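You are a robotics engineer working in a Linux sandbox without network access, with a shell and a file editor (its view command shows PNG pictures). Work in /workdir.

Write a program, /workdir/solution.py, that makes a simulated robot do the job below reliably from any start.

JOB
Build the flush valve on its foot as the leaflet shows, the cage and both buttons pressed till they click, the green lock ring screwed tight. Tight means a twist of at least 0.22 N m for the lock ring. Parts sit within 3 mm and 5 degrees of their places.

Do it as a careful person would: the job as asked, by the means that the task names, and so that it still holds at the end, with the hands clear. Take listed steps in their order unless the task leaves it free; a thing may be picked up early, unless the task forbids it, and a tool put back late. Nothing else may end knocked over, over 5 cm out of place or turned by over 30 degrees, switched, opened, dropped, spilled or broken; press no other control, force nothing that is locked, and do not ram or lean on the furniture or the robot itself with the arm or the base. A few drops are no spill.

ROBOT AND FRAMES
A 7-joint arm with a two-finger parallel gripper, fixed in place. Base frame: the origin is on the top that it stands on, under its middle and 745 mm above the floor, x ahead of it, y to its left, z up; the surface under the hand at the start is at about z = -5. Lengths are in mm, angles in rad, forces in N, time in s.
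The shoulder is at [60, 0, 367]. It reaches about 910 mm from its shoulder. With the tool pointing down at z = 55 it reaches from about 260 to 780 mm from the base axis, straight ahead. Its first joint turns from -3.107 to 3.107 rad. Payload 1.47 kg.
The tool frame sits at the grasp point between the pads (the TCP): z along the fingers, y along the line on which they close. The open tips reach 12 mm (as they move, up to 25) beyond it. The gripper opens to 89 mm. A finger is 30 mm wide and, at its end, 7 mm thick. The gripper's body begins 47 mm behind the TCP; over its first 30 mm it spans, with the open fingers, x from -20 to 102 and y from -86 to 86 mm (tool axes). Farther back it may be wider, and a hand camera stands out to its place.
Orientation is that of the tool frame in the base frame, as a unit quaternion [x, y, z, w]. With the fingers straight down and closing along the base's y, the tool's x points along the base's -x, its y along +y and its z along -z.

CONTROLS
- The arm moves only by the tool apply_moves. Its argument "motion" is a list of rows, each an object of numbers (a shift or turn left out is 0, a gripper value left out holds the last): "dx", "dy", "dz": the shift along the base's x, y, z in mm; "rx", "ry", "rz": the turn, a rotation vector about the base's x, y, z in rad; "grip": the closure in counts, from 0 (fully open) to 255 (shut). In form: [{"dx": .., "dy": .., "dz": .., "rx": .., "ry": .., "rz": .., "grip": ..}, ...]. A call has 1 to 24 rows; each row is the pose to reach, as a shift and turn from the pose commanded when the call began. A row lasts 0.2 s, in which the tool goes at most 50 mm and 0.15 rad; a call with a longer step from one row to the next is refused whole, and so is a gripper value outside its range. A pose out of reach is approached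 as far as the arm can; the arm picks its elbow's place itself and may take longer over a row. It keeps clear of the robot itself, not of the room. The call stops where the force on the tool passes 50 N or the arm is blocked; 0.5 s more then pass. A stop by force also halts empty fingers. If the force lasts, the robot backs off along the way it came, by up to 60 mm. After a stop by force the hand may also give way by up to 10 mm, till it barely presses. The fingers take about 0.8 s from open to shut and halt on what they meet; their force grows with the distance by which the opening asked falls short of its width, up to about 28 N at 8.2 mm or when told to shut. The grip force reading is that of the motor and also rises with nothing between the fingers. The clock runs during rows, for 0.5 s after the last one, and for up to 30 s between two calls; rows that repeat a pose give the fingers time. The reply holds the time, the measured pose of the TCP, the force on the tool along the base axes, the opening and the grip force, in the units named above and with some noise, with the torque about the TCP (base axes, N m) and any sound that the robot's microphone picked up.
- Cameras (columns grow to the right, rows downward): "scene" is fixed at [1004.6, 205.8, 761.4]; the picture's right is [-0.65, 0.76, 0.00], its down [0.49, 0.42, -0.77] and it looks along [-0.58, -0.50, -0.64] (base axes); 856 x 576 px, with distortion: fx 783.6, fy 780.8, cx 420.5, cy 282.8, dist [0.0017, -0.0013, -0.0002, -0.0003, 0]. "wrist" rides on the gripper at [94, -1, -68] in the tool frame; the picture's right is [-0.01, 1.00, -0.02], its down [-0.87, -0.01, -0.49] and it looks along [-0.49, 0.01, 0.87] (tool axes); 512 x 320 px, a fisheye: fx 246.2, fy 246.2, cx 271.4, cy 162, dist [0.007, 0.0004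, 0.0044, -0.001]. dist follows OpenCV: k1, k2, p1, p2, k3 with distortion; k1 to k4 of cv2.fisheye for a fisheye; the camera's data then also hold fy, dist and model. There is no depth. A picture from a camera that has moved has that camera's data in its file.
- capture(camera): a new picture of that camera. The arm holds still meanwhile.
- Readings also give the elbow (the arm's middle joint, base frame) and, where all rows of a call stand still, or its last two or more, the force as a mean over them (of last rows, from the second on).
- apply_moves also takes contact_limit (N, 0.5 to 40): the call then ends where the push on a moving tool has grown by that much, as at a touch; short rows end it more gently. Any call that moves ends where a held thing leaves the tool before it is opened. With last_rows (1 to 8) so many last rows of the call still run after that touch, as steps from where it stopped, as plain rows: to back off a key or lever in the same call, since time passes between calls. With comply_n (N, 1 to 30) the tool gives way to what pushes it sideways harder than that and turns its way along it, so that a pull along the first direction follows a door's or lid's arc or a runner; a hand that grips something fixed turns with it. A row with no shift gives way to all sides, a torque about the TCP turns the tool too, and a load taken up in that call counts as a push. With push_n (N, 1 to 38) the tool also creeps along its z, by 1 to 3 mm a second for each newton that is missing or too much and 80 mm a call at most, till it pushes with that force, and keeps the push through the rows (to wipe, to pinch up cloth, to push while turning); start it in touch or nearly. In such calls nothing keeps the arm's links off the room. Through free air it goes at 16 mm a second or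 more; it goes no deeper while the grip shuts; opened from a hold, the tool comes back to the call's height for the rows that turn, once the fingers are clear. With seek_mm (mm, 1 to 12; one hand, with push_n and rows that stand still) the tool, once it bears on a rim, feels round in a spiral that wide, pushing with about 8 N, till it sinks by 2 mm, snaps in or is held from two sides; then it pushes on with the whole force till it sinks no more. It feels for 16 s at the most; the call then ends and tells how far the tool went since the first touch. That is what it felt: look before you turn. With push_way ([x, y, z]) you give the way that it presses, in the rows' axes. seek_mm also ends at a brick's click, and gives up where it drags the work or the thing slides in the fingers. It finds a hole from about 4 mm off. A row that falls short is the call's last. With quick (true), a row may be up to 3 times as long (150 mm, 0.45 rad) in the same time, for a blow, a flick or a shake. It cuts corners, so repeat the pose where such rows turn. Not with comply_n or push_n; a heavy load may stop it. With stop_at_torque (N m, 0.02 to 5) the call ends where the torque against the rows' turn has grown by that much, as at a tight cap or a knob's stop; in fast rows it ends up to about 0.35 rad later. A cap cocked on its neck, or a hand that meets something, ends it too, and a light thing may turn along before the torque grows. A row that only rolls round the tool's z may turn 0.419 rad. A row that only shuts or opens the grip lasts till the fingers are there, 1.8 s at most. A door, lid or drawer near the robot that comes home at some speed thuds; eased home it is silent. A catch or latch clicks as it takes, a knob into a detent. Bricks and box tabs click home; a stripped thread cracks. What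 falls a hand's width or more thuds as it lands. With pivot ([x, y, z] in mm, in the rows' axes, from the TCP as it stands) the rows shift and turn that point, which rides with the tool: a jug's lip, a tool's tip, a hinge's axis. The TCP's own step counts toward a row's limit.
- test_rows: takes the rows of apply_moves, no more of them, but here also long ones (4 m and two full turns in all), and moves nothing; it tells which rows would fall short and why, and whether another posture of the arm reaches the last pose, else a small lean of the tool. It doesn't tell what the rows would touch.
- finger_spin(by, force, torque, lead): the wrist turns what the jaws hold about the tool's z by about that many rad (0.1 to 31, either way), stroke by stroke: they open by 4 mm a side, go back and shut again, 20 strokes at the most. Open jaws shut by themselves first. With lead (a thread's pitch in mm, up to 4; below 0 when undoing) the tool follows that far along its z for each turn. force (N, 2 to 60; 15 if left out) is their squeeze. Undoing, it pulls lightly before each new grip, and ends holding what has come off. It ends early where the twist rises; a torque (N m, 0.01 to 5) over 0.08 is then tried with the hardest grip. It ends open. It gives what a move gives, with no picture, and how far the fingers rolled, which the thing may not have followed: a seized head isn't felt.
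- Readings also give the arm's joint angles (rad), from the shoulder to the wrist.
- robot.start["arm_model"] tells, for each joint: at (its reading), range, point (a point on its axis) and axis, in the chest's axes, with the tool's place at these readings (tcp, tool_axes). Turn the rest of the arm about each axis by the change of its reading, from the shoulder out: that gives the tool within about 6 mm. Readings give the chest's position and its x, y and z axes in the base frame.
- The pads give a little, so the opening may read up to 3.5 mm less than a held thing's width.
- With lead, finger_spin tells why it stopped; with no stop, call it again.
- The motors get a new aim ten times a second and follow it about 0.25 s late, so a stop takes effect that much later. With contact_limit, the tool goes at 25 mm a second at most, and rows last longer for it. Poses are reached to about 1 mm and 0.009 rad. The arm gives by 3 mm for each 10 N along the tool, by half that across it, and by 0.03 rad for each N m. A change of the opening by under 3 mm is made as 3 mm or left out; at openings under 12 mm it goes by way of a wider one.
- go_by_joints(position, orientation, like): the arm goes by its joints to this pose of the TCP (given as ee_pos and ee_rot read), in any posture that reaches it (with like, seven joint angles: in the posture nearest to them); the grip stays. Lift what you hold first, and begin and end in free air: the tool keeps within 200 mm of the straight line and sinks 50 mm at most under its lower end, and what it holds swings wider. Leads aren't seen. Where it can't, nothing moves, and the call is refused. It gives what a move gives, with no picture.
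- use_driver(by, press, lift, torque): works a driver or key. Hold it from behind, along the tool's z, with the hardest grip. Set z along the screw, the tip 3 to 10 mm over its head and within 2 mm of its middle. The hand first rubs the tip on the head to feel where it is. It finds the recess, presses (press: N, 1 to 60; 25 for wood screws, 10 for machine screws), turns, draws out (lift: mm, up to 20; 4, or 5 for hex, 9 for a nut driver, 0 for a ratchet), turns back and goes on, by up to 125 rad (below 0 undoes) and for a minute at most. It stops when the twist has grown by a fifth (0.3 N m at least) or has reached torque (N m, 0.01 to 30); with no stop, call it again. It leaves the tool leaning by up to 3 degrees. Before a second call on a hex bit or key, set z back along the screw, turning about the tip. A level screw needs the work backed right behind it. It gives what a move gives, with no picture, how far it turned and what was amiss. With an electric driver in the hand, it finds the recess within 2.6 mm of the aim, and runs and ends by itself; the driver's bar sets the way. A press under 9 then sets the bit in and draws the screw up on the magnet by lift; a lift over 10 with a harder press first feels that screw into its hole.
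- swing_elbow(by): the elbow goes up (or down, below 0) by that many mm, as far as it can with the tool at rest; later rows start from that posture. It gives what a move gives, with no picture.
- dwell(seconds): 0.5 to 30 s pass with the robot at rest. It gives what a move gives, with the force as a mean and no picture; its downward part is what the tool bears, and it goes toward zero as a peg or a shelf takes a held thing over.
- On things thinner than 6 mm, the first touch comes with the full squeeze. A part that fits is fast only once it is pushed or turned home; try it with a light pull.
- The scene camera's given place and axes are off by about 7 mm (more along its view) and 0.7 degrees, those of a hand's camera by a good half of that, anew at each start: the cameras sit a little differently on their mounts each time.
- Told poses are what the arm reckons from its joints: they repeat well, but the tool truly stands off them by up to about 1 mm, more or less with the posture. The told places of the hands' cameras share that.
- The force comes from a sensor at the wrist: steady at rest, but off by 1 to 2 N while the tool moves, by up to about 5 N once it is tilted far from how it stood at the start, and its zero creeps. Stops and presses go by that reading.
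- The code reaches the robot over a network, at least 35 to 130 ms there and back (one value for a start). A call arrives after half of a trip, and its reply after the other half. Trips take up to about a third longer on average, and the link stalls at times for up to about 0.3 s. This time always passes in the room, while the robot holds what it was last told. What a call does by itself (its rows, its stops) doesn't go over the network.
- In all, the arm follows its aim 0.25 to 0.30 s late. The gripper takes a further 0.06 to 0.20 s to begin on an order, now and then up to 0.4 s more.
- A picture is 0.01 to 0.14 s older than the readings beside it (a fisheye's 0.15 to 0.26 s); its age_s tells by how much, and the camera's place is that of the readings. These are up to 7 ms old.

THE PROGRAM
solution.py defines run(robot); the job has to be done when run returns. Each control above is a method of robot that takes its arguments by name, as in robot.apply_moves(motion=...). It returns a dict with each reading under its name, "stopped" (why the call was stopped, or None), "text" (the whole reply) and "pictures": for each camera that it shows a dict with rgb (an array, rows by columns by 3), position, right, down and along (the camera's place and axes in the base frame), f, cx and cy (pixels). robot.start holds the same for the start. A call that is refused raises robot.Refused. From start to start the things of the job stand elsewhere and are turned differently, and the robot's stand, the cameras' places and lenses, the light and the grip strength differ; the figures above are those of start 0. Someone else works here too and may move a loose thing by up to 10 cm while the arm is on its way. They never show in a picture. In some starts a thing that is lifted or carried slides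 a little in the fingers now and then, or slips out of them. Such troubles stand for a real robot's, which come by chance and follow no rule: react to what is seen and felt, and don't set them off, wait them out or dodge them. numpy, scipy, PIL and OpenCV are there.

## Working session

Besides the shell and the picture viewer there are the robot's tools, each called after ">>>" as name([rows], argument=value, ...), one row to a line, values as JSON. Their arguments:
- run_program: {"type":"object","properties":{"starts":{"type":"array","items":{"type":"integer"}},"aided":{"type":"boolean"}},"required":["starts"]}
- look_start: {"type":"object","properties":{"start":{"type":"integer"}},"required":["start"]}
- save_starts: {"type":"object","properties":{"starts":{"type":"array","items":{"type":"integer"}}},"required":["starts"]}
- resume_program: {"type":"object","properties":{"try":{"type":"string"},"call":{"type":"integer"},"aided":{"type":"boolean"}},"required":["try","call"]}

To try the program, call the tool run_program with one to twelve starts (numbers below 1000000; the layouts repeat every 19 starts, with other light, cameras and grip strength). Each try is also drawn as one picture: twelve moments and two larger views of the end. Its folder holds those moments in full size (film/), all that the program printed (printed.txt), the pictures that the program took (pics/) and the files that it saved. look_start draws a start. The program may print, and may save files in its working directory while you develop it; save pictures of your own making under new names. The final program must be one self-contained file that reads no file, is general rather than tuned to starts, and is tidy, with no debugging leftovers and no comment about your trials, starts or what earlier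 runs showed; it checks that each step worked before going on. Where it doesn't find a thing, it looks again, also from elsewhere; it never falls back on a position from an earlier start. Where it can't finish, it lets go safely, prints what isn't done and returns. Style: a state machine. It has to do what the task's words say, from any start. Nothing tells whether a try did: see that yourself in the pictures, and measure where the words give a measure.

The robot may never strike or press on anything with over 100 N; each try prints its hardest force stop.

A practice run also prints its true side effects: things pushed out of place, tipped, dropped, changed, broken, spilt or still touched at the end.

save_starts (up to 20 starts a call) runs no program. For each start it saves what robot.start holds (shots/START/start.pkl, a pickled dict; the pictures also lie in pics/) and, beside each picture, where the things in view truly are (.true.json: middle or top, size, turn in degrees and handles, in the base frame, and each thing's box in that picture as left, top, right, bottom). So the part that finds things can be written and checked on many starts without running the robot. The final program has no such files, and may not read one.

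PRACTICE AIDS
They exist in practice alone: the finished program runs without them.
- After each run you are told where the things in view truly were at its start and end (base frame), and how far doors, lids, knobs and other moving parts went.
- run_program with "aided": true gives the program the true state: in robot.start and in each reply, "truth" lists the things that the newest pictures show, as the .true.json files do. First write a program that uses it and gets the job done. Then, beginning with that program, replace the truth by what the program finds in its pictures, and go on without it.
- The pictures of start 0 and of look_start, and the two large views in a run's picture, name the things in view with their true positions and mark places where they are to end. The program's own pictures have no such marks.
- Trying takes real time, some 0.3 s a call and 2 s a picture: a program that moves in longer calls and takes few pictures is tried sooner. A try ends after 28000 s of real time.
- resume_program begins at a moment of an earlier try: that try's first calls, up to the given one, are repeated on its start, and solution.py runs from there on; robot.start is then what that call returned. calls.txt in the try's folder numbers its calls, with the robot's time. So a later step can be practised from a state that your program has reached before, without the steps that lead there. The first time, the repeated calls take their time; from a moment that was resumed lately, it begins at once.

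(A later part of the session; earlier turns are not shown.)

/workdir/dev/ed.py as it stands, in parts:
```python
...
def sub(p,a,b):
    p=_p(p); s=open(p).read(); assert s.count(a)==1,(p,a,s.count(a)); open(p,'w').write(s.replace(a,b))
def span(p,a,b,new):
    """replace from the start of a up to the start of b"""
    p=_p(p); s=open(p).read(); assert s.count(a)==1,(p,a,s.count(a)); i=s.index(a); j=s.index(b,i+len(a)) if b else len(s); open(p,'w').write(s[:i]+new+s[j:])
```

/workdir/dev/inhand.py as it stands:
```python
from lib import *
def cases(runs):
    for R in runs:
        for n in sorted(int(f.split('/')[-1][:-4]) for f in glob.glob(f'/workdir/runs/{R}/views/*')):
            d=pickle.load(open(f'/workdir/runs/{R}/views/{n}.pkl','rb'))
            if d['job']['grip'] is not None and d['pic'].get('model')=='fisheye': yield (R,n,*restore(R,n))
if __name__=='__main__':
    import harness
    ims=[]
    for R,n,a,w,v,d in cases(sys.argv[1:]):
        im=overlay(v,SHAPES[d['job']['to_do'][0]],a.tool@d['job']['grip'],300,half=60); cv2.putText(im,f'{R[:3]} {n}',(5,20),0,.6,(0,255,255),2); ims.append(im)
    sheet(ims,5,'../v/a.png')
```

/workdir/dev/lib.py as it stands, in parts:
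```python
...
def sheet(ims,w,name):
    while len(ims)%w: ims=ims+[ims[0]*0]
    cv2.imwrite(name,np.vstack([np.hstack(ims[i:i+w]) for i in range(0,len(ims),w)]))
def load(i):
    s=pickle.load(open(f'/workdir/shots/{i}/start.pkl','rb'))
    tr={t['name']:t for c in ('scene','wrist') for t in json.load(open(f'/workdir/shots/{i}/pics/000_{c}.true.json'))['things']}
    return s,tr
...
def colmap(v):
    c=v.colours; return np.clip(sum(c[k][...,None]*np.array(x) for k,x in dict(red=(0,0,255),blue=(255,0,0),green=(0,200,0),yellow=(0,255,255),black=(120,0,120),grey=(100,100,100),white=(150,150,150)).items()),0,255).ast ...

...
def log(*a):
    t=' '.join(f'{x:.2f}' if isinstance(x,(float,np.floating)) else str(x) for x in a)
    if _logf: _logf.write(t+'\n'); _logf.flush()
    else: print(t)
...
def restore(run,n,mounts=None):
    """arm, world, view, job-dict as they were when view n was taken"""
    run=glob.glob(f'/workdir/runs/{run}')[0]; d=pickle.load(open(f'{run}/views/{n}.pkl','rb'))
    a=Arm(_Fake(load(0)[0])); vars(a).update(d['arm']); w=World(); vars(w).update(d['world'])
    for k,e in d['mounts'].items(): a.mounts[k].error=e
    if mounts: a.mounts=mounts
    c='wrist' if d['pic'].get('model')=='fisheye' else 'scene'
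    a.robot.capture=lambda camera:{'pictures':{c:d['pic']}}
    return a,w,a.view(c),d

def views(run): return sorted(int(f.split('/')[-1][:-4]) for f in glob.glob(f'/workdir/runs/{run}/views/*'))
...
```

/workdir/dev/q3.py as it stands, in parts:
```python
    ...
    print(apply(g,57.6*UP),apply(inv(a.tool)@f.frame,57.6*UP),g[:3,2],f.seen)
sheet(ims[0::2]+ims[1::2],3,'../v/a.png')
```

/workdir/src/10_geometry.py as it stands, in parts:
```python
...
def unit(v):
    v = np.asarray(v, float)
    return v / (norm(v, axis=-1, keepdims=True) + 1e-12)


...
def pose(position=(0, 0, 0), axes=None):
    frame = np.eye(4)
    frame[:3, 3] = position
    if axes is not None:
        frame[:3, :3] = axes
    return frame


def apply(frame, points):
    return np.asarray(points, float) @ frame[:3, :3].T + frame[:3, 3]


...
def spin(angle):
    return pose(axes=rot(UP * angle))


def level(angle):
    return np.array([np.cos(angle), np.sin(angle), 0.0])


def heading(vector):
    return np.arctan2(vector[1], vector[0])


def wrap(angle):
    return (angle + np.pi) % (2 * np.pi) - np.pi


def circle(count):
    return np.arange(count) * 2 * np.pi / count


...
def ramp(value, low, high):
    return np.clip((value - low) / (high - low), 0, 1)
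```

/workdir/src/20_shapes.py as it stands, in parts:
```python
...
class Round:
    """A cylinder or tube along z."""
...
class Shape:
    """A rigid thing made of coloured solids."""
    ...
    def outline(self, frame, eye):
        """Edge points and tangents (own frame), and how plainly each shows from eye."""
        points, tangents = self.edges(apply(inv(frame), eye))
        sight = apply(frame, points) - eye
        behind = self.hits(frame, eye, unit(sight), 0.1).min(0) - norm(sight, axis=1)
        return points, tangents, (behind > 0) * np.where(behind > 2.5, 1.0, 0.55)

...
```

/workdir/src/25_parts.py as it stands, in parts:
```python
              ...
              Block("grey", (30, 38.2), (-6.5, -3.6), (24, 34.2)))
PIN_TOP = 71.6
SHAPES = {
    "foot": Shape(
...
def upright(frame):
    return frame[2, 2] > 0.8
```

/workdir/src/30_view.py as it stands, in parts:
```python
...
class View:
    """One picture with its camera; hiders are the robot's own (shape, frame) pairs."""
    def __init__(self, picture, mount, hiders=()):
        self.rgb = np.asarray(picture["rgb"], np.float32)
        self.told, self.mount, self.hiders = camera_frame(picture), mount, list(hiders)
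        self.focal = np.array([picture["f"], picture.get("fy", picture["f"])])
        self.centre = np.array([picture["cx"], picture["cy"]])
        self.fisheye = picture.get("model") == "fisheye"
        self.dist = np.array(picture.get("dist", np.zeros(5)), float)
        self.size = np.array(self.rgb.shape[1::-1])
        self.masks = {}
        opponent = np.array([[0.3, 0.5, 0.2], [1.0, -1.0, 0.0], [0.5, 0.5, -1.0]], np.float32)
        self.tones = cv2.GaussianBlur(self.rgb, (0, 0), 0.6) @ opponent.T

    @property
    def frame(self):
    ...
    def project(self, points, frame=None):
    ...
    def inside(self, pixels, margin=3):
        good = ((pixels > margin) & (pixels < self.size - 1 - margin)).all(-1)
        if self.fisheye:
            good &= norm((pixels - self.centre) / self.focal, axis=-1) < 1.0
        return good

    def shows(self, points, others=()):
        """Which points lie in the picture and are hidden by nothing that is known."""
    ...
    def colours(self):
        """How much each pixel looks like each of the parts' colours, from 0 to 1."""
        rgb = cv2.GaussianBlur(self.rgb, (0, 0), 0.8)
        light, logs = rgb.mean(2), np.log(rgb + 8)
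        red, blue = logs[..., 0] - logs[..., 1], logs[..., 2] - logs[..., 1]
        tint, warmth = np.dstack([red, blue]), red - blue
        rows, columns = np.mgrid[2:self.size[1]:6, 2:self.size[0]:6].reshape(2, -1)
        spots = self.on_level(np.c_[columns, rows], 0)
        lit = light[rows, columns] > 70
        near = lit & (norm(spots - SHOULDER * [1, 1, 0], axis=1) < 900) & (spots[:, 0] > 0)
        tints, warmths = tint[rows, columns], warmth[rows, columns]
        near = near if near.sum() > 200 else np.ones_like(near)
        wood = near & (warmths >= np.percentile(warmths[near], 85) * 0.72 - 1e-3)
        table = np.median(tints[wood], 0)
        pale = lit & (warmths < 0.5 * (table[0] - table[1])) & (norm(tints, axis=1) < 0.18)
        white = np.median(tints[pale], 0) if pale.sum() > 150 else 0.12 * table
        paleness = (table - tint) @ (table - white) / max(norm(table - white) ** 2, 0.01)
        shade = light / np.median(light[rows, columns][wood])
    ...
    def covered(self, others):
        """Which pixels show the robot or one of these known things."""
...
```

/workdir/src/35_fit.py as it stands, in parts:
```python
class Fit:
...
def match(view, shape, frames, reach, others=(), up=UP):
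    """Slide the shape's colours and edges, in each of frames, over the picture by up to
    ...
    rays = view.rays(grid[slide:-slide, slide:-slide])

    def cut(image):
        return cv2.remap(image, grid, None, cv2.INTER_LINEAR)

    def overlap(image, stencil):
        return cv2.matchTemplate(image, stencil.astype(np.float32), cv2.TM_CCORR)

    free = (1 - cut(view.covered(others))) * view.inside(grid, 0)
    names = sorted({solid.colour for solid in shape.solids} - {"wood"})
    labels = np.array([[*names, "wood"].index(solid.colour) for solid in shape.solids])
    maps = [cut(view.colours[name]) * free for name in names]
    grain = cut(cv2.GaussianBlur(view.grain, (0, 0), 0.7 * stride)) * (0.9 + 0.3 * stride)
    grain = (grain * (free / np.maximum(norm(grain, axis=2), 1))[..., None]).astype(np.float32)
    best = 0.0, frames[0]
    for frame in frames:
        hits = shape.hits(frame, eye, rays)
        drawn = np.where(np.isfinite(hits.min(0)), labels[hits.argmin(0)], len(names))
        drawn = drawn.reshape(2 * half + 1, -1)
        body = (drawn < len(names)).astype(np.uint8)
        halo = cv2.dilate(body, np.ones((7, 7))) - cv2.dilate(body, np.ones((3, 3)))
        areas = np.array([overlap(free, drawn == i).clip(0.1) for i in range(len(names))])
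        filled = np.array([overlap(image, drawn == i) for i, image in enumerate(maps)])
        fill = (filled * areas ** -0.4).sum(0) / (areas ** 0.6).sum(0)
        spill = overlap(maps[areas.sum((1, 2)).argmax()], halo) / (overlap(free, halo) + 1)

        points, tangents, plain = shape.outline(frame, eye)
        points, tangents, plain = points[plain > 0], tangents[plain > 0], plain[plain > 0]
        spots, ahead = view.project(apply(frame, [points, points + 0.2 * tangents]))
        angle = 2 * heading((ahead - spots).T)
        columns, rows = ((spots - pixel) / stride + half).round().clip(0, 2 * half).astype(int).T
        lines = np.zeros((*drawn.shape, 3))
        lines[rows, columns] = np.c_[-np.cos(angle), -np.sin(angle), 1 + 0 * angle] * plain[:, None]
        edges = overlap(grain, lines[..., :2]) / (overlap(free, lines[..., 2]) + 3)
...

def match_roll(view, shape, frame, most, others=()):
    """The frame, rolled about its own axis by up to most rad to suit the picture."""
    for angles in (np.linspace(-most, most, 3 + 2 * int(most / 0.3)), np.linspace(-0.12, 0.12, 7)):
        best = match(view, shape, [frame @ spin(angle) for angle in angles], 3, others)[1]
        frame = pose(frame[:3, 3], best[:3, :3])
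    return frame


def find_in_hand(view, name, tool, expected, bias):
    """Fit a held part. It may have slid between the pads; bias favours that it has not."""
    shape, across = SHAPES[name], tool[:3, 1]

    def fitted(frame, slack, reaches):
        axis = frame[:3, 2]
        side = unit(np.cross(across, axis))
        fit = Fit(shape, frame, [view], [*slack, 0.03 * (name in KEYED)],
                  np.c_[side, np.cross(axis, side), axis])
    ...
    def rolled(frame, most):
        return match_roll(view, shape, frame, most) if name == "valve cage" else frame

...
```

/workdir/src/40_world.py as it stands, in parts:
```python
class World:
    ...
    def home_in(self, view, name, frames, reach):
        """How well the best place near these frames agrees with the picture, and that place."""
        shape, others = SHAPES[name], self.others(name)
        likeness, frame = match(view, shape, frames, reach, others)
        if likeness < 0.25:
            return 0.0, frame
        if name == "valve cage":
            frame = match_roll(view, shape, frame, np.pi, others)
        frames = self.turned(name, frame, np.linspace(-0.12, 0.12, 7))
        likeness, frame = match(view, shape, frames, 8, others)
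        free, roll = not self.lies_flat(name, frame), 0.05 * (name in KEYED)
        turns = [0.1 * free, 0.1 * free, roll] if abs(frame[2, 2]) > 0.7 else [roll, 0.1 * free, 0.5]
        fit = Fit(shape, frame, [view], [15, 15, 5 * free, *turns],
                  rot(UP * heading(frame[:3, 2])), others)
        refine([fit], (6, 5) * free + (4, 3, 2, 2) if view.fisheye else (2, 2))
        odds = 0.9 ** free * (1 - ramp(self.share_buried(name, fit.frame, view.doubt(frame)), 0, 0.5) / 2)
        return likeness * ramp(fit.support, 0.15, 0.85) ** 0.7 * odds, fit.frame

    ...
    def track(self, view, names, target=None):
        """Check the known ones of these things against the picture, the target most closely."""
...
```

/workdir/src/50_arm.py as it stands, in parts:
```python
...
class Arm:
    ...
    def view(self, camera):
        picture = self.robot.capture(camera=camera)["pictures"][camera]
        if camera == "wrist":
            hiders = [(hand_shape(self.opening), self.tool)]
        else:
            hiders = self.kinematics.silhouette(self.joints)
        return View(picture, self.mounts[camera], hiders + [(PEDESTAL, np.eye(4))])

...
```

View /workdir/v/a.png

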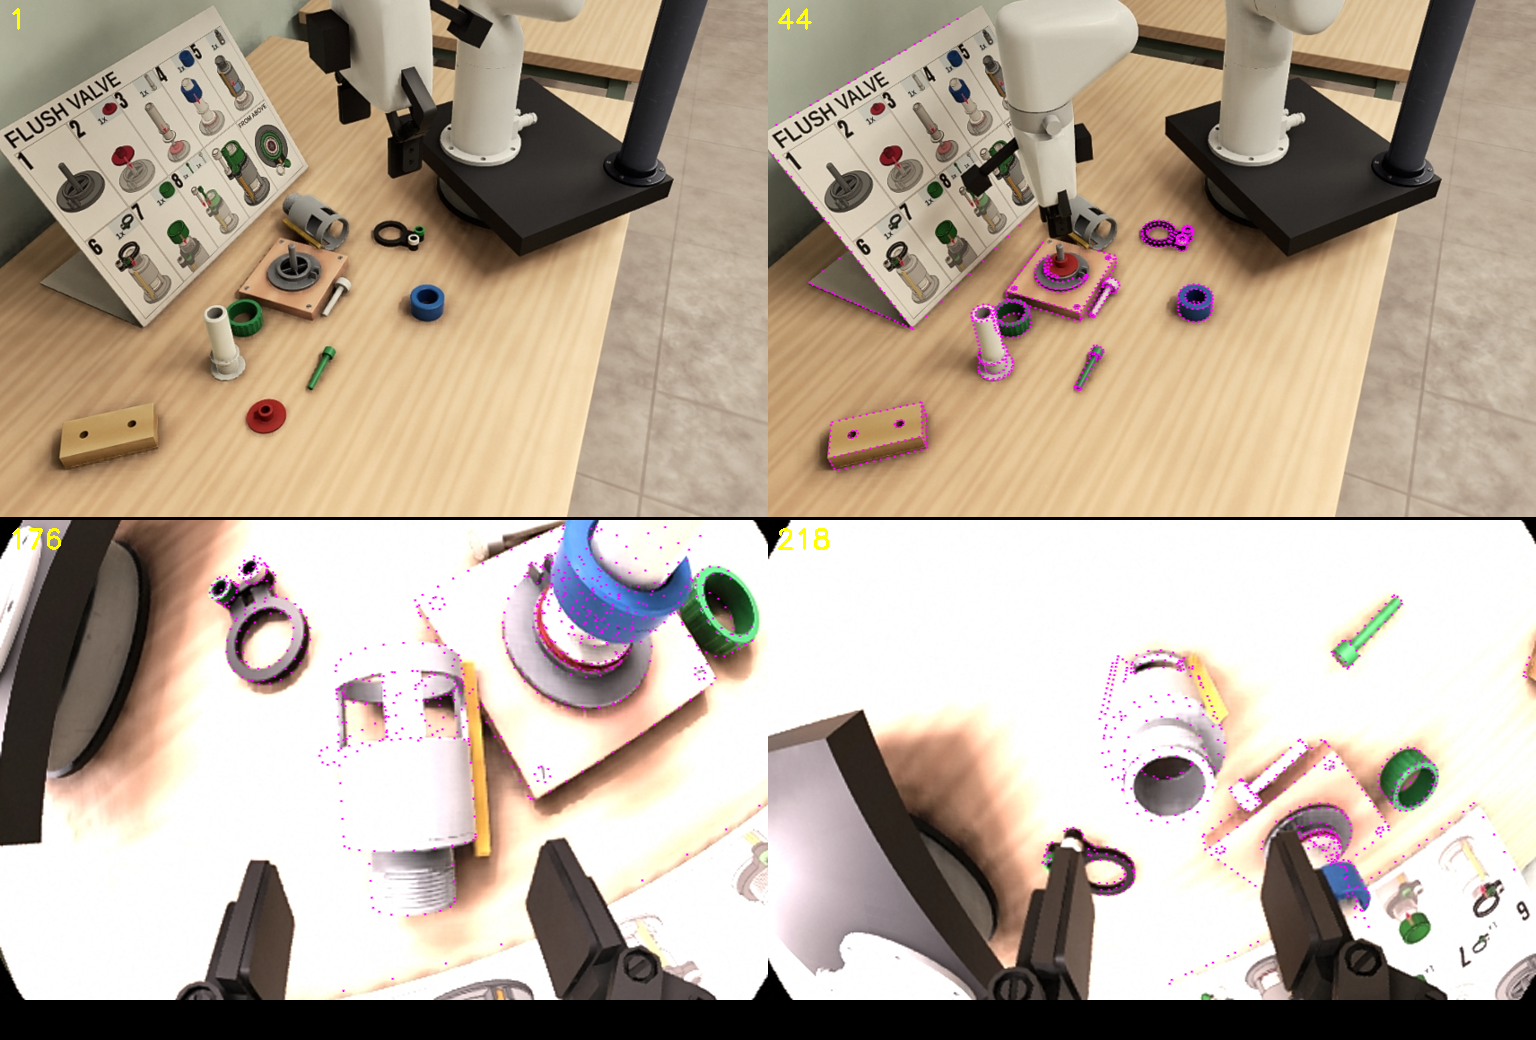

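>>> save_starts(starts=[60,61,62,63,64,65,66,67,68,69,70,71,72,73,74,75,76,77,78,79])

```text
shots/60: start.pkl, pics/000_scene.true.json, pics/000_wrist.true.json
shots/61: start.pkl, pics/000_scene.true.json, pics/000_wrist.true.json
shots/62: start.pkl, pics/000_scene.true.json, pics/000_wrist.true.json
shots/63: start.pkl, pics/000_scene.true.json, pics/000_wrist.true.json
shots/64: start.pkl, pics/000_scene.true.json, pics/000_wrist.true.json
shots/65: start.pkl, pics/000_scene.true.json, pics/000_wrist.true.json
shots/66: start.pkl, pics/000_scene.true.json, pics/000_wrist.true.json
shots/67: start.pkl, pics/000_scene.true.json, pics/000_wrist.true.json
shots/68: start.pkl, pics/000_scene.true.json, pics/000_wrist.true.json
shots/69: start.pkl, pics/000_scene.true.json, pics/000_wrist.true.json
shots/70: start.pkl, pics/000_scene.true.json, pics/000_wrist.true.json
shots/71: start.pkl, pics/000_scene.true.json, pics/000_wrist.true.json
shots/72: start.pkl, pics/000_scene.true.json, pics/000_wrist.true.json
shots/73: start.pkl, pics/000_scene.true.json, pics/000_wrist.true.json
shots/74: start.pkl, pics/000_scene.true.json, pics/000_wrist.true.json
shots/75: start.pkl, pics/000_scene.true.json, pics/000_wrist.true.json
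shots/76: start.pkl, pics/000_scene.true.json, pics/000_wrist.true.json
shots/77: start.pkl, pics/000_scene.true.json, pics/000_wrist.true.json
shots/78: start.pkl, pics/000_scene.true.json, pics/000_wrist.true.json
shots/79: start.pkl, pics/000_scene.true.json, pics/000_wrist.true.json
```

>>> save_starts(starts=[80,81,82,83,84,85,86,87,88,89,90,91,92,93,94,95,96,97,98,99])

```text
shots/80: start.pkl, pics/000_scene.true.json, pics/000_wrist.true.json
shots/81: start.pkl, pics/000_scene.true.json, pics/000_wrist.true.json
shots/82: start.pkl, pics/000_scene.true.json, pics/000_wrist.true.json
shots/83: start.pkl, pics/000_scene.true.json, pics/000_wrist.true.json
shots/84: start.pkl, pics/000_scene.true.json, pics/000_wrist.true.json
shots/85: start.pkl, pics/000_scene.true.json, pics/000_wrist.true.json
shots/86: start.pkl, pics/000_scene.true.json, pics/000_wrist.true.json
shots/87: start.pkl, pics/000_scene.true.json, pics/000_wrist.true.json
shots/88: start.pkl, pics/000_scene.true.json, pics/000_wrist.true.json
shots/89: start.pkl, pics/000_scene.true.json, pics/000_wrist.true.json
shots/90: start.pkl, pics/000_scene.true.json, pics/000_wrist.true.json
shots/91: start.pkl, pics/000_scene.true.json, pics/000_wrist.true.json
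shots/92: start.pkl, pics/000_scene.true.json, pics/000_wrist.true.json
shots/93: start.pkl, pics/000_scene.true.json, pics/000_wrist.true.json
shots/94: start.pkl, pics/000_scene.true.json, pics/000_wrist.true.json
shots/95: start.pkl, pics/000_scene.true.json, pics/000_wrist.true.json
shots/96: start.pkl, pics/000_scene.true.json, pics/000_wrist.true.json
shots/97: start.pkl, pics/000_scene.true.json, pics/000_wrist.true.json
shots/98: start.pkl, pics/000_scene.true.json, pics/000_wrist.true.json
shots/99: start.pkl, pics/000_scene.true.json, pics/000_wrist.true.json
```

>>> save_starts(starts=[100,101,102,103,104,105,106,107,108,109,110,111,112,113,114,115,116,117,118,119])

```text
shots/100: start.pkl, pics/000_scene.true.json, pics/000_wrist.true.json
shots/101: start.pkl, pics/000_scene.true.json, pics/000_wrist.true.json
shots/102: start.pkl, pics/000_scene.true.json, pics/000_wrist.true.json
shots/103: start.pkl, pics/000_scene.true.json, pics/000_wrist.true.json
shots/104: start.pkl, pics/000_scene.true.json, pics/000_wrist.true.json
shots/105: start.pkl, pics/000_scene.true.json, pics/000_wrist.true.json
shots/106: start.pkl, pics/000_scene.true.json, pics/000_wrist.true.json
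shots/107: start.pkl, pics/000_scene.true.json, pics/000_wrist.true.json
shots/108: start.pkl, pics/000_scene.true.json, pics/000_wrist.true.json
shots/109: start.pkl, pics/000_scene.true.json, pics/000_wrist.true.json
shots/110: start.pkl, pics/000_scene.true.json, pics/000_wrist.true.json
shots/111: start.pkl, pics/000_scene.true.json, pics/000_wrist.true.json
shots/112: start.pkl, pics/000_scene.true.json, pics/000_wrist.true.json
shots/113: start.pkl, pics/000_scene.true.json, pics/000_wrist.true.json
shots/114: start.pkl, pics/000_scene.true.json, pics/000_wrist.true.json
shots/115: start.pkl, pics/000_scene.true.json, pics/000_wrist.true.json
shots/116: start.pkl, pics/000_scene.true.json, pics/000_wrist.true.json
shots/117: start.pkl, pics/000_scene.true.json, pics/000_wrist.true.json
shots/118: start.pkl, pics/000_scene.true.json, pics/000_wrist.true.json
shots/119: start.pkl, pics/000_scene.true.json, pics/000_wrist.true.json
```

```bash
cd /workdir
cat > dev/expo.py <<'E'
from lib import *
import os
R=[]
for i in sorted(int(x) for x in os.listdir('/workdir/shots')):
    s,_=load(i); r=[i]
    for c in ('wrist','scene'):
        im=np.asarray(s['pictures'][c]['rgb']); h=im.shape[0]; im=im[:int(h*.7)] if c=='wrist' else im
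        r+=[(im.min(2)>245).mean(),(im.max(2)>250).mean(),np.percentile(im.mean(2),70)]
    R.append(r)
R=np.array(R)
print('most blown wrist'); print(R[np.argsort(-R[:,3])[:14]])
print('darkest wrist'); print(R[np.argsort(R[:,3])[:6]])
print('most blown scene'); print(R[np.argsort(-R[:,6])[:6]])
print('darkest scene'); print(R[np.argsort(R[:,6])[:4]])
ims=[]
for i in [*R[np.argsort(-R[:,3])[:12],0],*R[np.argsort(R[:,3])[:4],0]]:
    im=cv2.resize(np.asarray(load(int(i))[0]['pictures']['wrist']['rgb'])[:,:,::-1],(384,240)); cv2.putText(im,str(int(i)),(8,28),0,.9,(255,0,255),2); ims.append(im)
sheet(ims,4,'../v/a.png')
E
./py expo.py
```

```text
most blown wrist
[[ 44.     0.74   0.9  255.     0.     0.   182.67]
 [117.     0.02   0.58 228.     0.01   0.02 187.33]
 [ 74.     0.07   0.1  217.67   0.     0.05 192.33]
 [ 50.     0.     0.15 213.33   0.     0.   162.33]
 [ 15.     0.     0.   205.67   0.     0.   176.  ]
 [ 65.     0.     0.02 201.67   0.     0.   170.  ]
 [103.     0.     0.   200.33   0.     0.   181.33]
 [ 63.     0.     0.02 197.67   0.     0.01 177.  ]
 [ 60.     0.     0.   193.     0.02   0.04 199.67]
 [ 24.     0.     0.19 193.     0.     0.   156.67]
 [ 30.     0.     0.   192.67   0.     0.   188.  ]
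 [  7.     0.     0.08 192.67   0.     0.   173.  ]
 [ 89.     0.     0.   192.33   0.     0.   176.33]
 [ 87.     0.     0.18 191.67   0.     0.   174.33]]
darkest wrist
[[ 18.     0.     0.   133.33   0.01   0.01 164.  ]
 [118.     0.     0.   136.33   0.     0.   145.33]
 [ 84.     0.     0.   137.67   0.     0.   169.67]
 [ 61.     0.     0.   137.67   0.     0.   143.  ]
 [108.     0.     0.   140.67   0.     0.   133.  ]
 [ 97.     0.     0.01 142.33   0.     0.01 146.  ]]
most blown scene
[[ 80.     0.     0.   168.67   0.05   0.29 217.67]
 [  5.     0.     0.   189.33   0.03   0.12 208.67]
 [ 92.     0.     0.   153.     0.01   0.05 199.67]
 [ 60.     0.     0.   193.     0.02   0.04 199.67]
 [ 47.     0.     0.   157.     0.     0.   198.33]
 [ 62.     0.     0.   165.33   0.     0.08 196.67]]
darkest scene
[[108.     0.     0.   140.67   0.     0.   133.  ]
 [ 76.     0.     0.   165.     0.     0.   135.33]
 [ 72.     0.     0.   184.     0.     0.   135.33]
 [ 12.     0.     0.   142.67   0.     0.   138.67]]
```

View /workdir/v/a.png

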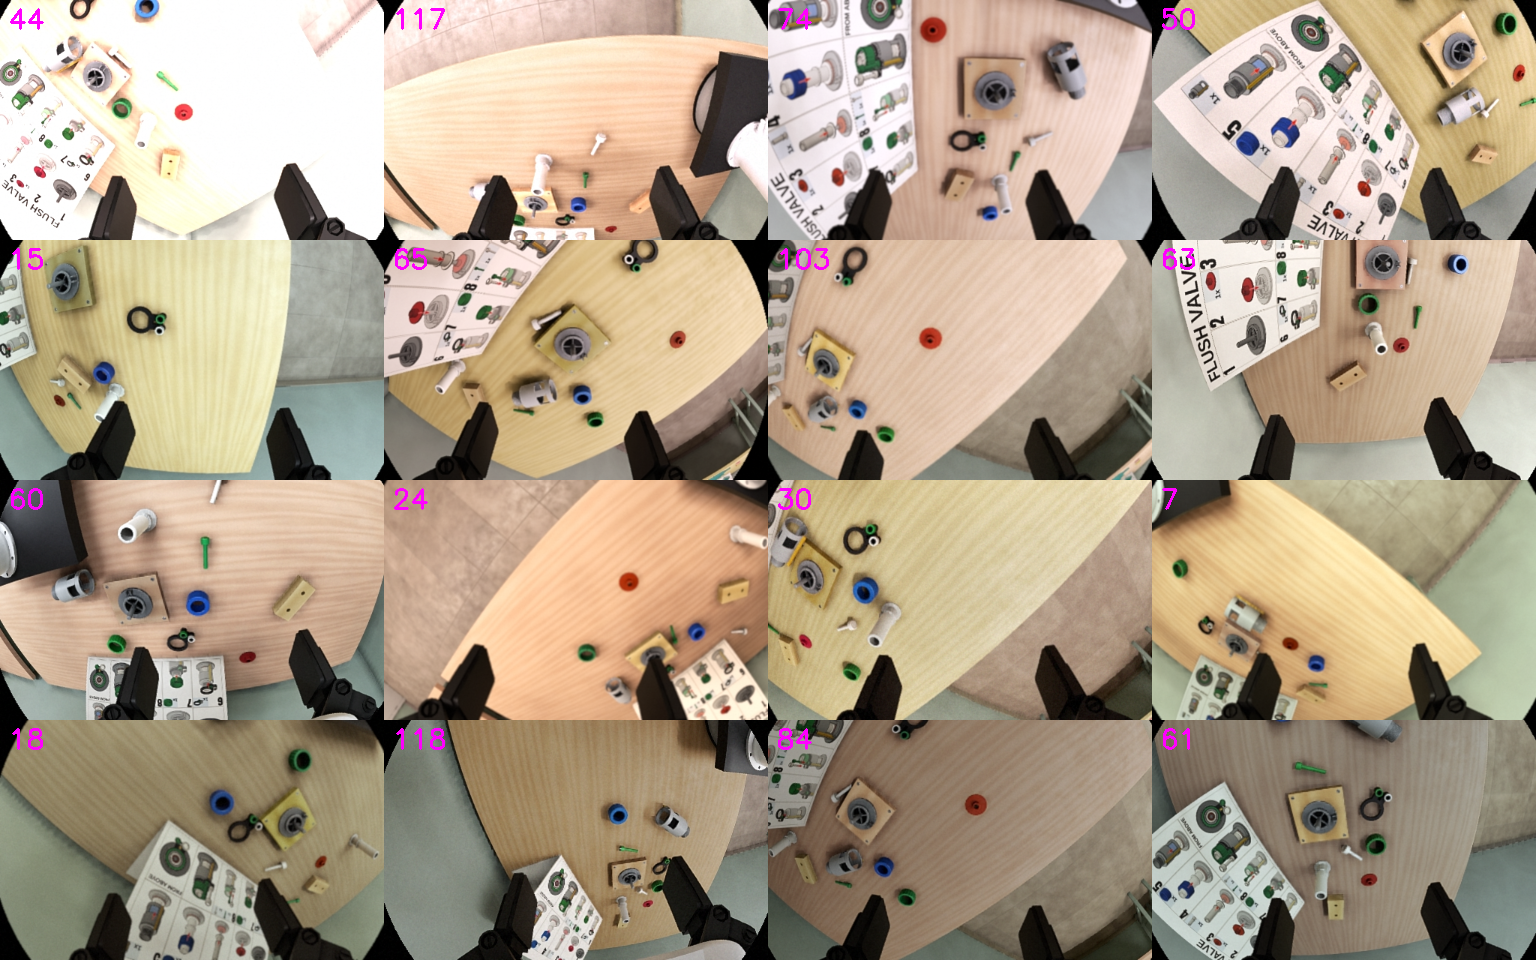

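```bash
cd /workdir && cat > dev/cm.py <<'E'
from lib import *
R=sys.argv[1]; ims=[]
for n in sys.argv[2:]:
    a,w,v,d=restore(R,n)
    for im in (v.rgb[:,:,::-1].astype(np.uint8),colmap(v)):
        im=cv2.resize(im,(400,250)); cv2.putText(im,str(n),(8,28),0,.9,(255,0,255),2); ims.append(im)
sheet(ims,4,'../v/a.png')
E
./py cm.py 049_start44 47 55 131 176 218 228 278 186; cat > dev/q.py <<'E'
from lib import *
for n,pts in ((176,[(318,150),(316,110),(320,200)]),(218,[(295,115),(290,100)])):
    a,w,v,d=restore('049_start44',n)
    for x,y in pts: print(n,v.rgb[y,x],{k:round(float(m[y,x]),2) for k,m in v.colours.items()})
E
./py q.py
```

```text
176 [255. 205.  96.] {'red': 0.0, 'blue': 0.0, 'green': 0.0, 'yellow': 0.84, 'black': 0.0, 'grey': 0.0, 'white': 0.0, 'hole': 0.0}
176 [255. 193. 104.] {'red': 0.0, 'blue': 0.0, 'green': 0.0, 'yellow': 0.31, 'black': 0.0, 'grey': 0.0, 'white': 0.0, 'hole': 0.0}
176 [244. 175.  78.] {'red': 0.0, 'blue': 0.0, 'green': 0.0, 'yellow': 0.99, 'black': 0.0, 'grey': 0.0, 'white': 0.0, 'hole': 0.0}
218 [254. 251. 124.] {'red': 0.0, 'blue': 0.0, 'green': 0.0, 'yellow': 0.64, 'black': 0.0, 'grey': 0.0, 'white': 0.0, 'hole': 0.0}
218 [255. 232. 138.] {'red': 0.0, 'blue': 0.0, 'green': 0.0, 'yellow': 0.04, 'black': 0.0, 'grey': 0.0, 'white': 0.0, 'hole': 0.0}
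```

View /workdir/v/a.png

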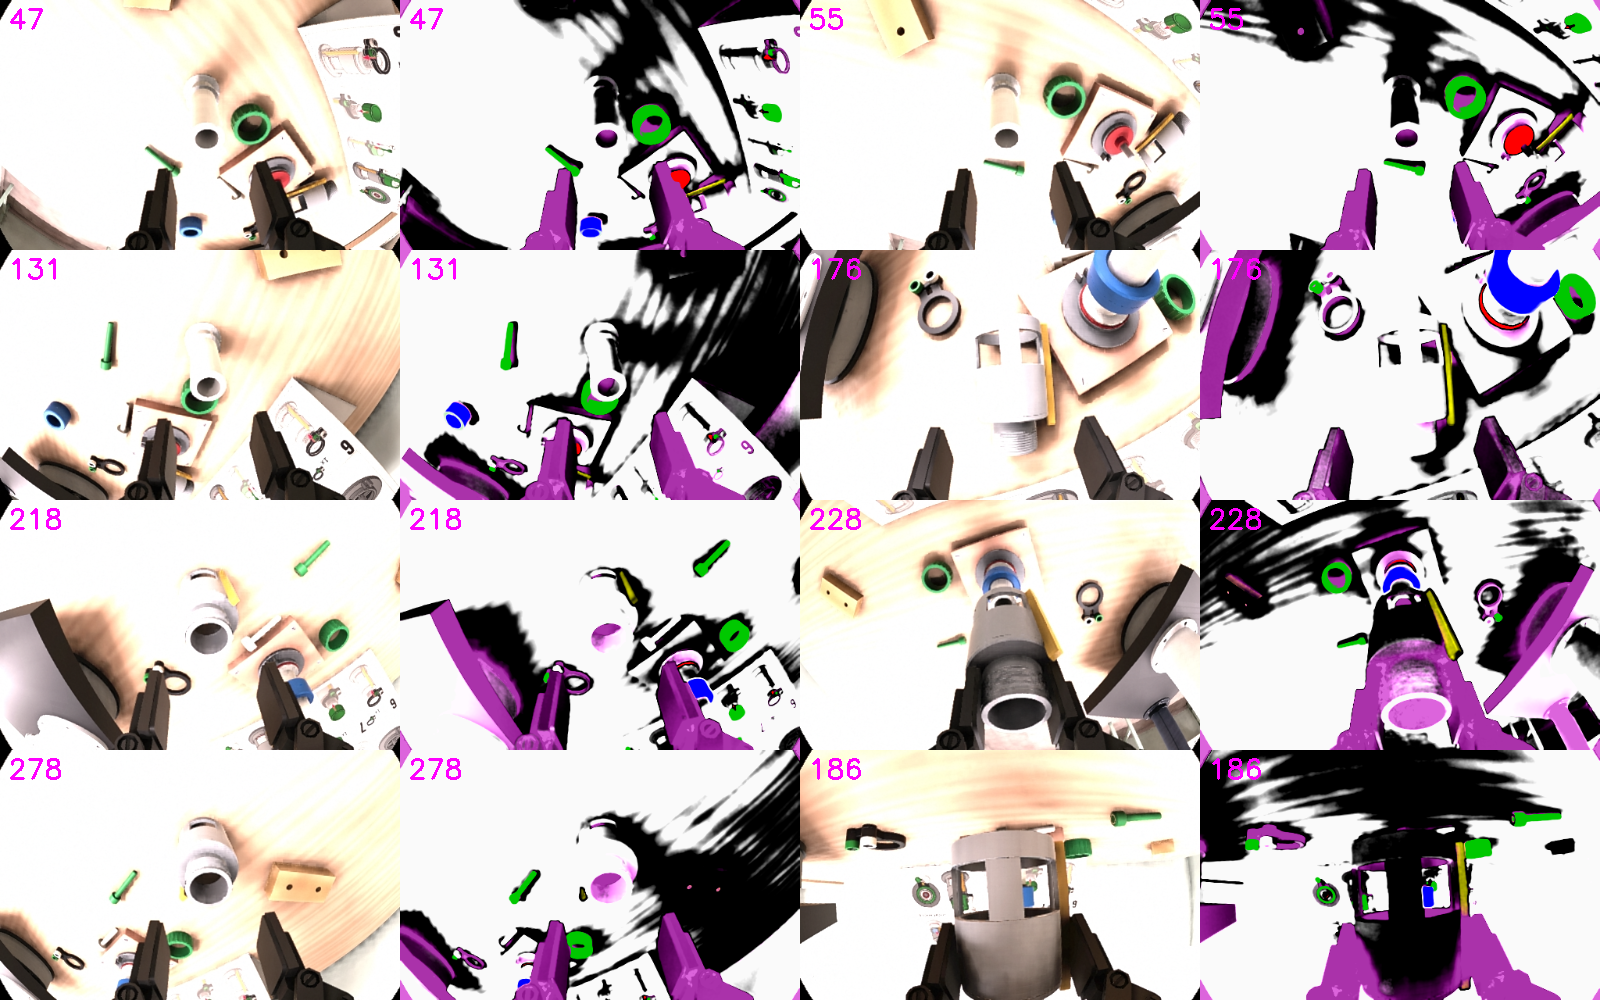

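```bash
cd /workdir && nproc && cat dev/t_hand.py && cat > dev/t_hover.py <<'E'
"""t_hover.py GAIN RUNGLOB.. : track the target in the last hover picture before each pick; compare with truth"""
from lib import *
import lib,multiprocessing as mp
gain=float(sys.argv[1]); C=[]
for g in sys.argv[2:]:
    for f in sorted(glob.glob(f'/workdir/runs/{g}/log.txt')):
        R=f.split('/')[-2]
        for l in open(f):
            m=re.match(r"== pick \['(.*)'\] call (\d+)",l) or re.match(r"== recover \['(overflow tube)'\] call (47|55)\b",l)
            if m and int(m[2]) in views(R) and not (R=='049_start54' and int(m[2])>130): C.append((R,int(m[2]),m[1]))
oi=View.__init__
def vi(s,p,m,h=()): oi(s,dict(p,rgb=np.clip(np.asarray(p['rgb'],float)*gain,0,255)),m,h)
View.__init__=vi
def one(c):
    R,n,part=c; L=[]; lib.log=lambda *a:L.append(a)
    a,w,v,d=restore(R,n); t=d['truth'].get(part)
    if not t or part not in w.places: return None
    w.track(v,[part],part); sc=[x[8] for x in L if x[0]=='track']
    if part not in w.places or not sc or sc[0]<.25: return c,sc[0] if sc else -1,99,0
    f=w.places[part]; e=norm((apply(f,SHAPES[part].middle)-t['centre'])[:2])
    yaw=abs(np.degrees(wrap(heading(f[:3,0])-np.radians(t['yaw']-90)))) if part in KEYED and upright(f) else 0
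    return c,sc[0],e,yaw
if __name__=='__main__':
    Rs=[r for r in mp.Pool().map(one,C,1) if r]
    for p in SEATS:
        X=np.array([r[1:] for r in Rs if r[0][2]==p])
        if len(X): print('%-18s n%3d score min %.2f p10 %.2f med %.2f  err med %.1f bad %d'%(p,len(X),X[:,0].min(),np.percentile(X[:,0],10),np.median(X[:,0]),np.median(X[:,1]),((X[:,1]>3)|(X[:,2]>6)).sum()))
    print('; '.join('%s %d %s s%.2f e%.0f y%.0f'%(r[0][0][2:],r[0][1],r[0][2].split()[-1 if 'flush' not in r[0][2] else 0],*r[1:]) for r in Rs if r[2]>3 or r[3]>6)[:1800])
E
python3 - <<'E'
import pickle
d=pickle.load(open('/workdir/runs/049_start44/views/218.pkl','rb')); print(d['truth']['valve cage'])
E
time ./py t_hover.py 1 '049_start44'; time ./py t_hover.py 1 '046*' '049_start[235]*' '049_start43'
```

```text
2
from inhand import *
import harness,lib
def one(R):
    o=[]; rng=np.random.default_rng(0)
    for R,n,a,w,v,d in cases([R]):
        name=d['job']['to_do'][0]; G=Grasp(*d['job']['grasp']); g=d['job']['grip']; L=[]
        if n>400: break
        lib.log=lambda *x:L.append(x)
        sq=inv(g)@np.diag([1,min(1,a.opening/17.8) if name=='valve seal' else 1,1,1])@g
        f=find_in_hand(v,name,a.tool,a.tool@g@sq,.25); x=L[0]; t=d['truth'].get(name); T=f.frame@inv(sq)
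        e=norm(t['centre']-apply(T,SHAPES[name].middle)) if t else 0
        P=a.tool@pose(16*UP); E=P@twist([rng.uniform(-4,4),0,0,0,rng.uniform(-.35,.35),0])@inv(P); h=find_in_hand(v,name,a.tool,shifted(E@f.frame,rng.uniform(0,6)*UP),.2)
        de=norm((h.frame-f.frame)[:2,3]),57*norm((h.frame-f.frame)[:3,2])
        o.append('%d%s:%.2f/%.2f%s%s%s%s'%(n,name.split()[0 if name in SOCKETS else -1][:2]+G.use[0].upper(),x[1],x[4],x[-1][:1],'!E%.0f'%e if e>2.5 else '','y%.0f'%x[2][2] if abs(x[2][2])>2 else '','!P%.0f,%.0f'%de if (de[0]>2.5 or de[1]>4) and G.use=='mount' else ''))
    return R[-7:]+' '+' '.join(o)
if __name__=='__main__':
    from multiprocessing import Pool
    for r in Pool(2).imap(one,sys.argv[1:]): print(r)
{'name': 'valve cage', 'centre': [295.0, 173.0, 46.0], 'size': [58.0, 64.0, 108.0], 'yaw': 131.0, 'tilt': 0, 'foot_top_z': [-8.0, 100.0]}
valve seal         n  1 score min 0.94 p10 0.94 med 0.94  err med 1.0 bad 0
overflow tube      n  3 score min 0.00 p10 0.03 med 0.16  err med 99.0 bad 2
float              n  1 score min 0.94 p10 0.94 med 0.94  err med 1.0 bad 0
valve cage         n  8 score min 0.29 p10 0.30 med 0.38  err med 4.8 bad 8
9_start44 47 tube s0.16 e99 y0; 9_start44 55 tube s0.00 e99 y0; 9_start44 176 cage s0.54 e4 y0; 9_start44 218 cage s0.29 e6 y119; 9_start44 278 cage s0.43 e3 y61; 9_start44 348 cage s0.30 e7 y151; 9_start44 383 cage s0.30 e5 y92; 9_start44 437 cage s0.34 e1 y29; 9_start44 511 cage s0.52 e5 y91; 9_start44 531 cage s0.50 e6 y162
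valve seal         n 15 score min 0.81 p10 0.84 med 0.88  err med 0.7 bad 0
overflow tube      n 11 score min 0.50 p10 0.51 med 0.68  err med 0.7 bad 0
float              n 12 score min 0.90 p10 0.93 med 0.96  err med 0.8 bad 0
valve cage         n 27 score min 0.55 p10 0.66 med 0.79  err med 1.0 bad 7
button bracket     n 10 score min 0.86 p10 0.88 med 0.92  err med 0.5 bad 0
lock ring          n  9 score min 0.72 p10 0.91 med 0.97  err med 0.5 bad 0
half flush button  n 11 score min 0.87 p10 0.90 med 0.92  err med 0.6 bad 0
full flush button  n 12 score min 0.55 p10 0.75 med 0.93  err med 0.4 bad 0
6_start33 86 cage s0.89 e4 y0; 9_start22 89 cage s0.83 e4 y0; 9_start22 109 cage s0.55 e6 y91; 9_start22 125 cage s0.91 e4 y0; 9_start22 143 cage s0.88 e4 y0; 9_start54 86 cage s0.88 e5 y0; 9_start43 99 cage s0.93 e4 y0
real	0m8.772s
user	0m15.843s
sys	0m0.091s

real	0m38.214s
user	1m15.012s
sys	0m0.177s
```

```bash
cd /workdir && cat dev/ed.py && cp -r src /tmp/src_ctx6 && cat > dev/e.py <<'E'
from ed import *
sub('30','''        self.tones = cv2.GaussianBlur(self.rgb, (0, 0), 0.6) @ opponent.T
''','''        self.tones = cv2.GaussianBlur(self.rgb, (0, 0), 0.6) @ opponent.T
        self.glare = ramp(self.rgb.max(2), 244, 252)    # too bright to have its true colour
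''')
sub('30','''        lit = light[rows, columns] > 70
''','''        lit = (light[rows, columns] > 70) & (self.glare[rows, columns] < 1)
''')
sub('35','''        spill = overlap(maps[areas.sum((1, 2)).argmax()], halo) / (overlap(free, halo) + 1)
''','''        spill = overlap(maps[areas.sum((1, 2)).argmax()] * telling, halo) / (overlap(free, halo) + 1)
''')
sub('35','''    free = (1 - cut(view.covered(others))) * view.inside(grid, 0)
''','''    free, telling = (1 - cut(view.covered(others))) * view.inside(grid, 0), 1 - 0.7 * cut(view.glare)
''')
span('35','def match_roll(','def find_in_hand(','''def find_rib(view, frame, most, others=()):
    """The cage's frame, rolled about its axis to where its rib shows as a yellow stripe. If there
    is none, the roll is the one within most rad that best suits the cage's outline."""
    angles, heights = circle(72), np.r_[5:80:10, 81:89:2]
    points = apply(frame, [32.5 * level(angle) + height * UP for angle in angles for height in heights])
    aside = 9 * unit(np.cross(points - view.frame[:3, 3], frame[:3, 2]))
    pixels = view.project([points, points - aside, points + aside]).astype(np.float32)
    yellow, *beside = cv2.remap(view.colours["yellow"], pixels, None, cv2.INTER_LINEAR)
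    stripe = (yellow - np.max(beside, 0)) * view.shows(points, [*others, (DRUM, frame)])
    stripe = stripe.reshape(len(angles), -1).mean(1)
    likely = angles[stripe > max(0.06, 0.6 * stripe.max())]
    coarse = likely if len(likely) else np.linspace(-most, most, 3 + 2 * int(most / 0.3))
    for angles in (coarse, np.linspace(-0.12, 0.12, 7)):
        best = match(view, SHAPES["valve cage"], [frame @ spin(angle) for angle in angles], 3, others)[1]
        frame = pose(frame[:3, 3], best[:3, :3])
    return frame


''')
sub('35','match_roll(view, shape, frame, most)','find_rib(view, frame, most)')
sub('40','match_roll(view, shape, frame, np.pi, others)','find_rib(view, frame, np.pi, others)')
sub('25','''PIN_TOP = 71.6
''','''DRUM = Shape(Round("grey", 29, 0, 79.3), Round("grey", 18.5, 79.3, 108))
PIN_TOP = 71.6
''')
E
./py e.py; grep -n "def find_in_hand" -B3 -A2 src/35_fit.py; ./py t_hover.py 1 '049_start44'; ./py t_hover.py 1 '046*' '049_start[235]*' '049_start43';  ./py t_hover.py 1.6 '046*' '049_start[235]*' '049_start43'
```

```text
import glob
def _p(p): return glob.glob(f'/workdir/src/{p}*')[0]
def sub(p,a,b):
    p=_p(p); s=open(p).read(); assert s.count(a)==1,(p,a,s.count(a)); open(p,'w').write(s.replace(a,b))
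def span(p,a,b,new):
    """replace from the start of a up to the start of b"""
    p=_p(p); s=open(p).read(); assert s.count(a)==1,(p,a,s.count(a)); i=s.index(a); j=s.index(b,i+len(a)) if b else len(s); open(p,'w').write(s[:i]+new+s[j:])
137-    return frame
138-
139-
140:def find_in_hand(view, name, tool, expected, bias):
141-    """Fit a held part. It may have slid between the pads; bias favours that it has not."""
142-    shape, across = SHAPES[name], tool[:3, 1]
valve seal         n  1 score min 0.93 p10 0.93 med 0.93  err med 1.0 bad 0
overflow tube      n  3 score min 0.32 p10 0.32 med 0.34  err med 1.9 bad 0
float              n  1 score min 0.96 p10 0.96 med 0.96  err med 1.0 bad 0
valve cage         n  8 score min 0.48 p10 0.48 med 0.54  err med 0.7 bad 1
9_start44 437 cage s0.48 e3 y62
valve seal         n 15 score min 0.81 p10 0.84 med 0.88  err med 0.7 bad 0
overflow tube      n 11 score min 0.50 p10 0.51 med 0.68  err med 0.7 bad 0
float              n 12 score min 0.90 p10 0.93 med 0.96  err med 0.8 bad 0
valve cage         n 27 score min 0.61 p10 0.66 med 0.78  err med 0.8 bad 1
button bracket     n 10 score min 0.86 p10 0.88 med 0.92  err med 0.5 bad 0
lock ring          n  9 score min 0.72 p10 0.91 med 0.97  err med 0.5 bad 0
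half flush button  n 11 score min 0.87 p10 0.90 med 0.92  err med 0.6 bad 0
full flush button  n 12 score min 0.55 p10 0.75 med 0.93  err med 0.4 bad 0
9_start22 109 cage s0.61 e6 y91
valve seal         n 15 score min 0.85 p10 0.88 med 0.92  err med 0.7 bad 0
overflow tube      n 11 score min 0.48 p10 0.48 med 0.67  err med 0.8 bad 0
float              n 12 score min 0.94 p10 0.95 med 0.95  err med 0.8 bad 0
valve cage         n 27 score min 0.43 p10 0.63 med 0.71  err med 0.8 bad 1
button bracket     n 10 score min 0.80 p10 0.82 med 0.91  err med 0.5 bad 0
lock ring          n  9 score min 0.82 p10 0.93 med 0.97  err med 0.5 bad 0
half flush button  n 11 score min 0.87 p10 0.90 med 0.92  err med 0.6 bad 0
full flush button  n 12 score min 0.62 p10 0.73 med 0.91  err med 0.5 bad 0
9_start22 109 cage s0.64 e6 y91
```

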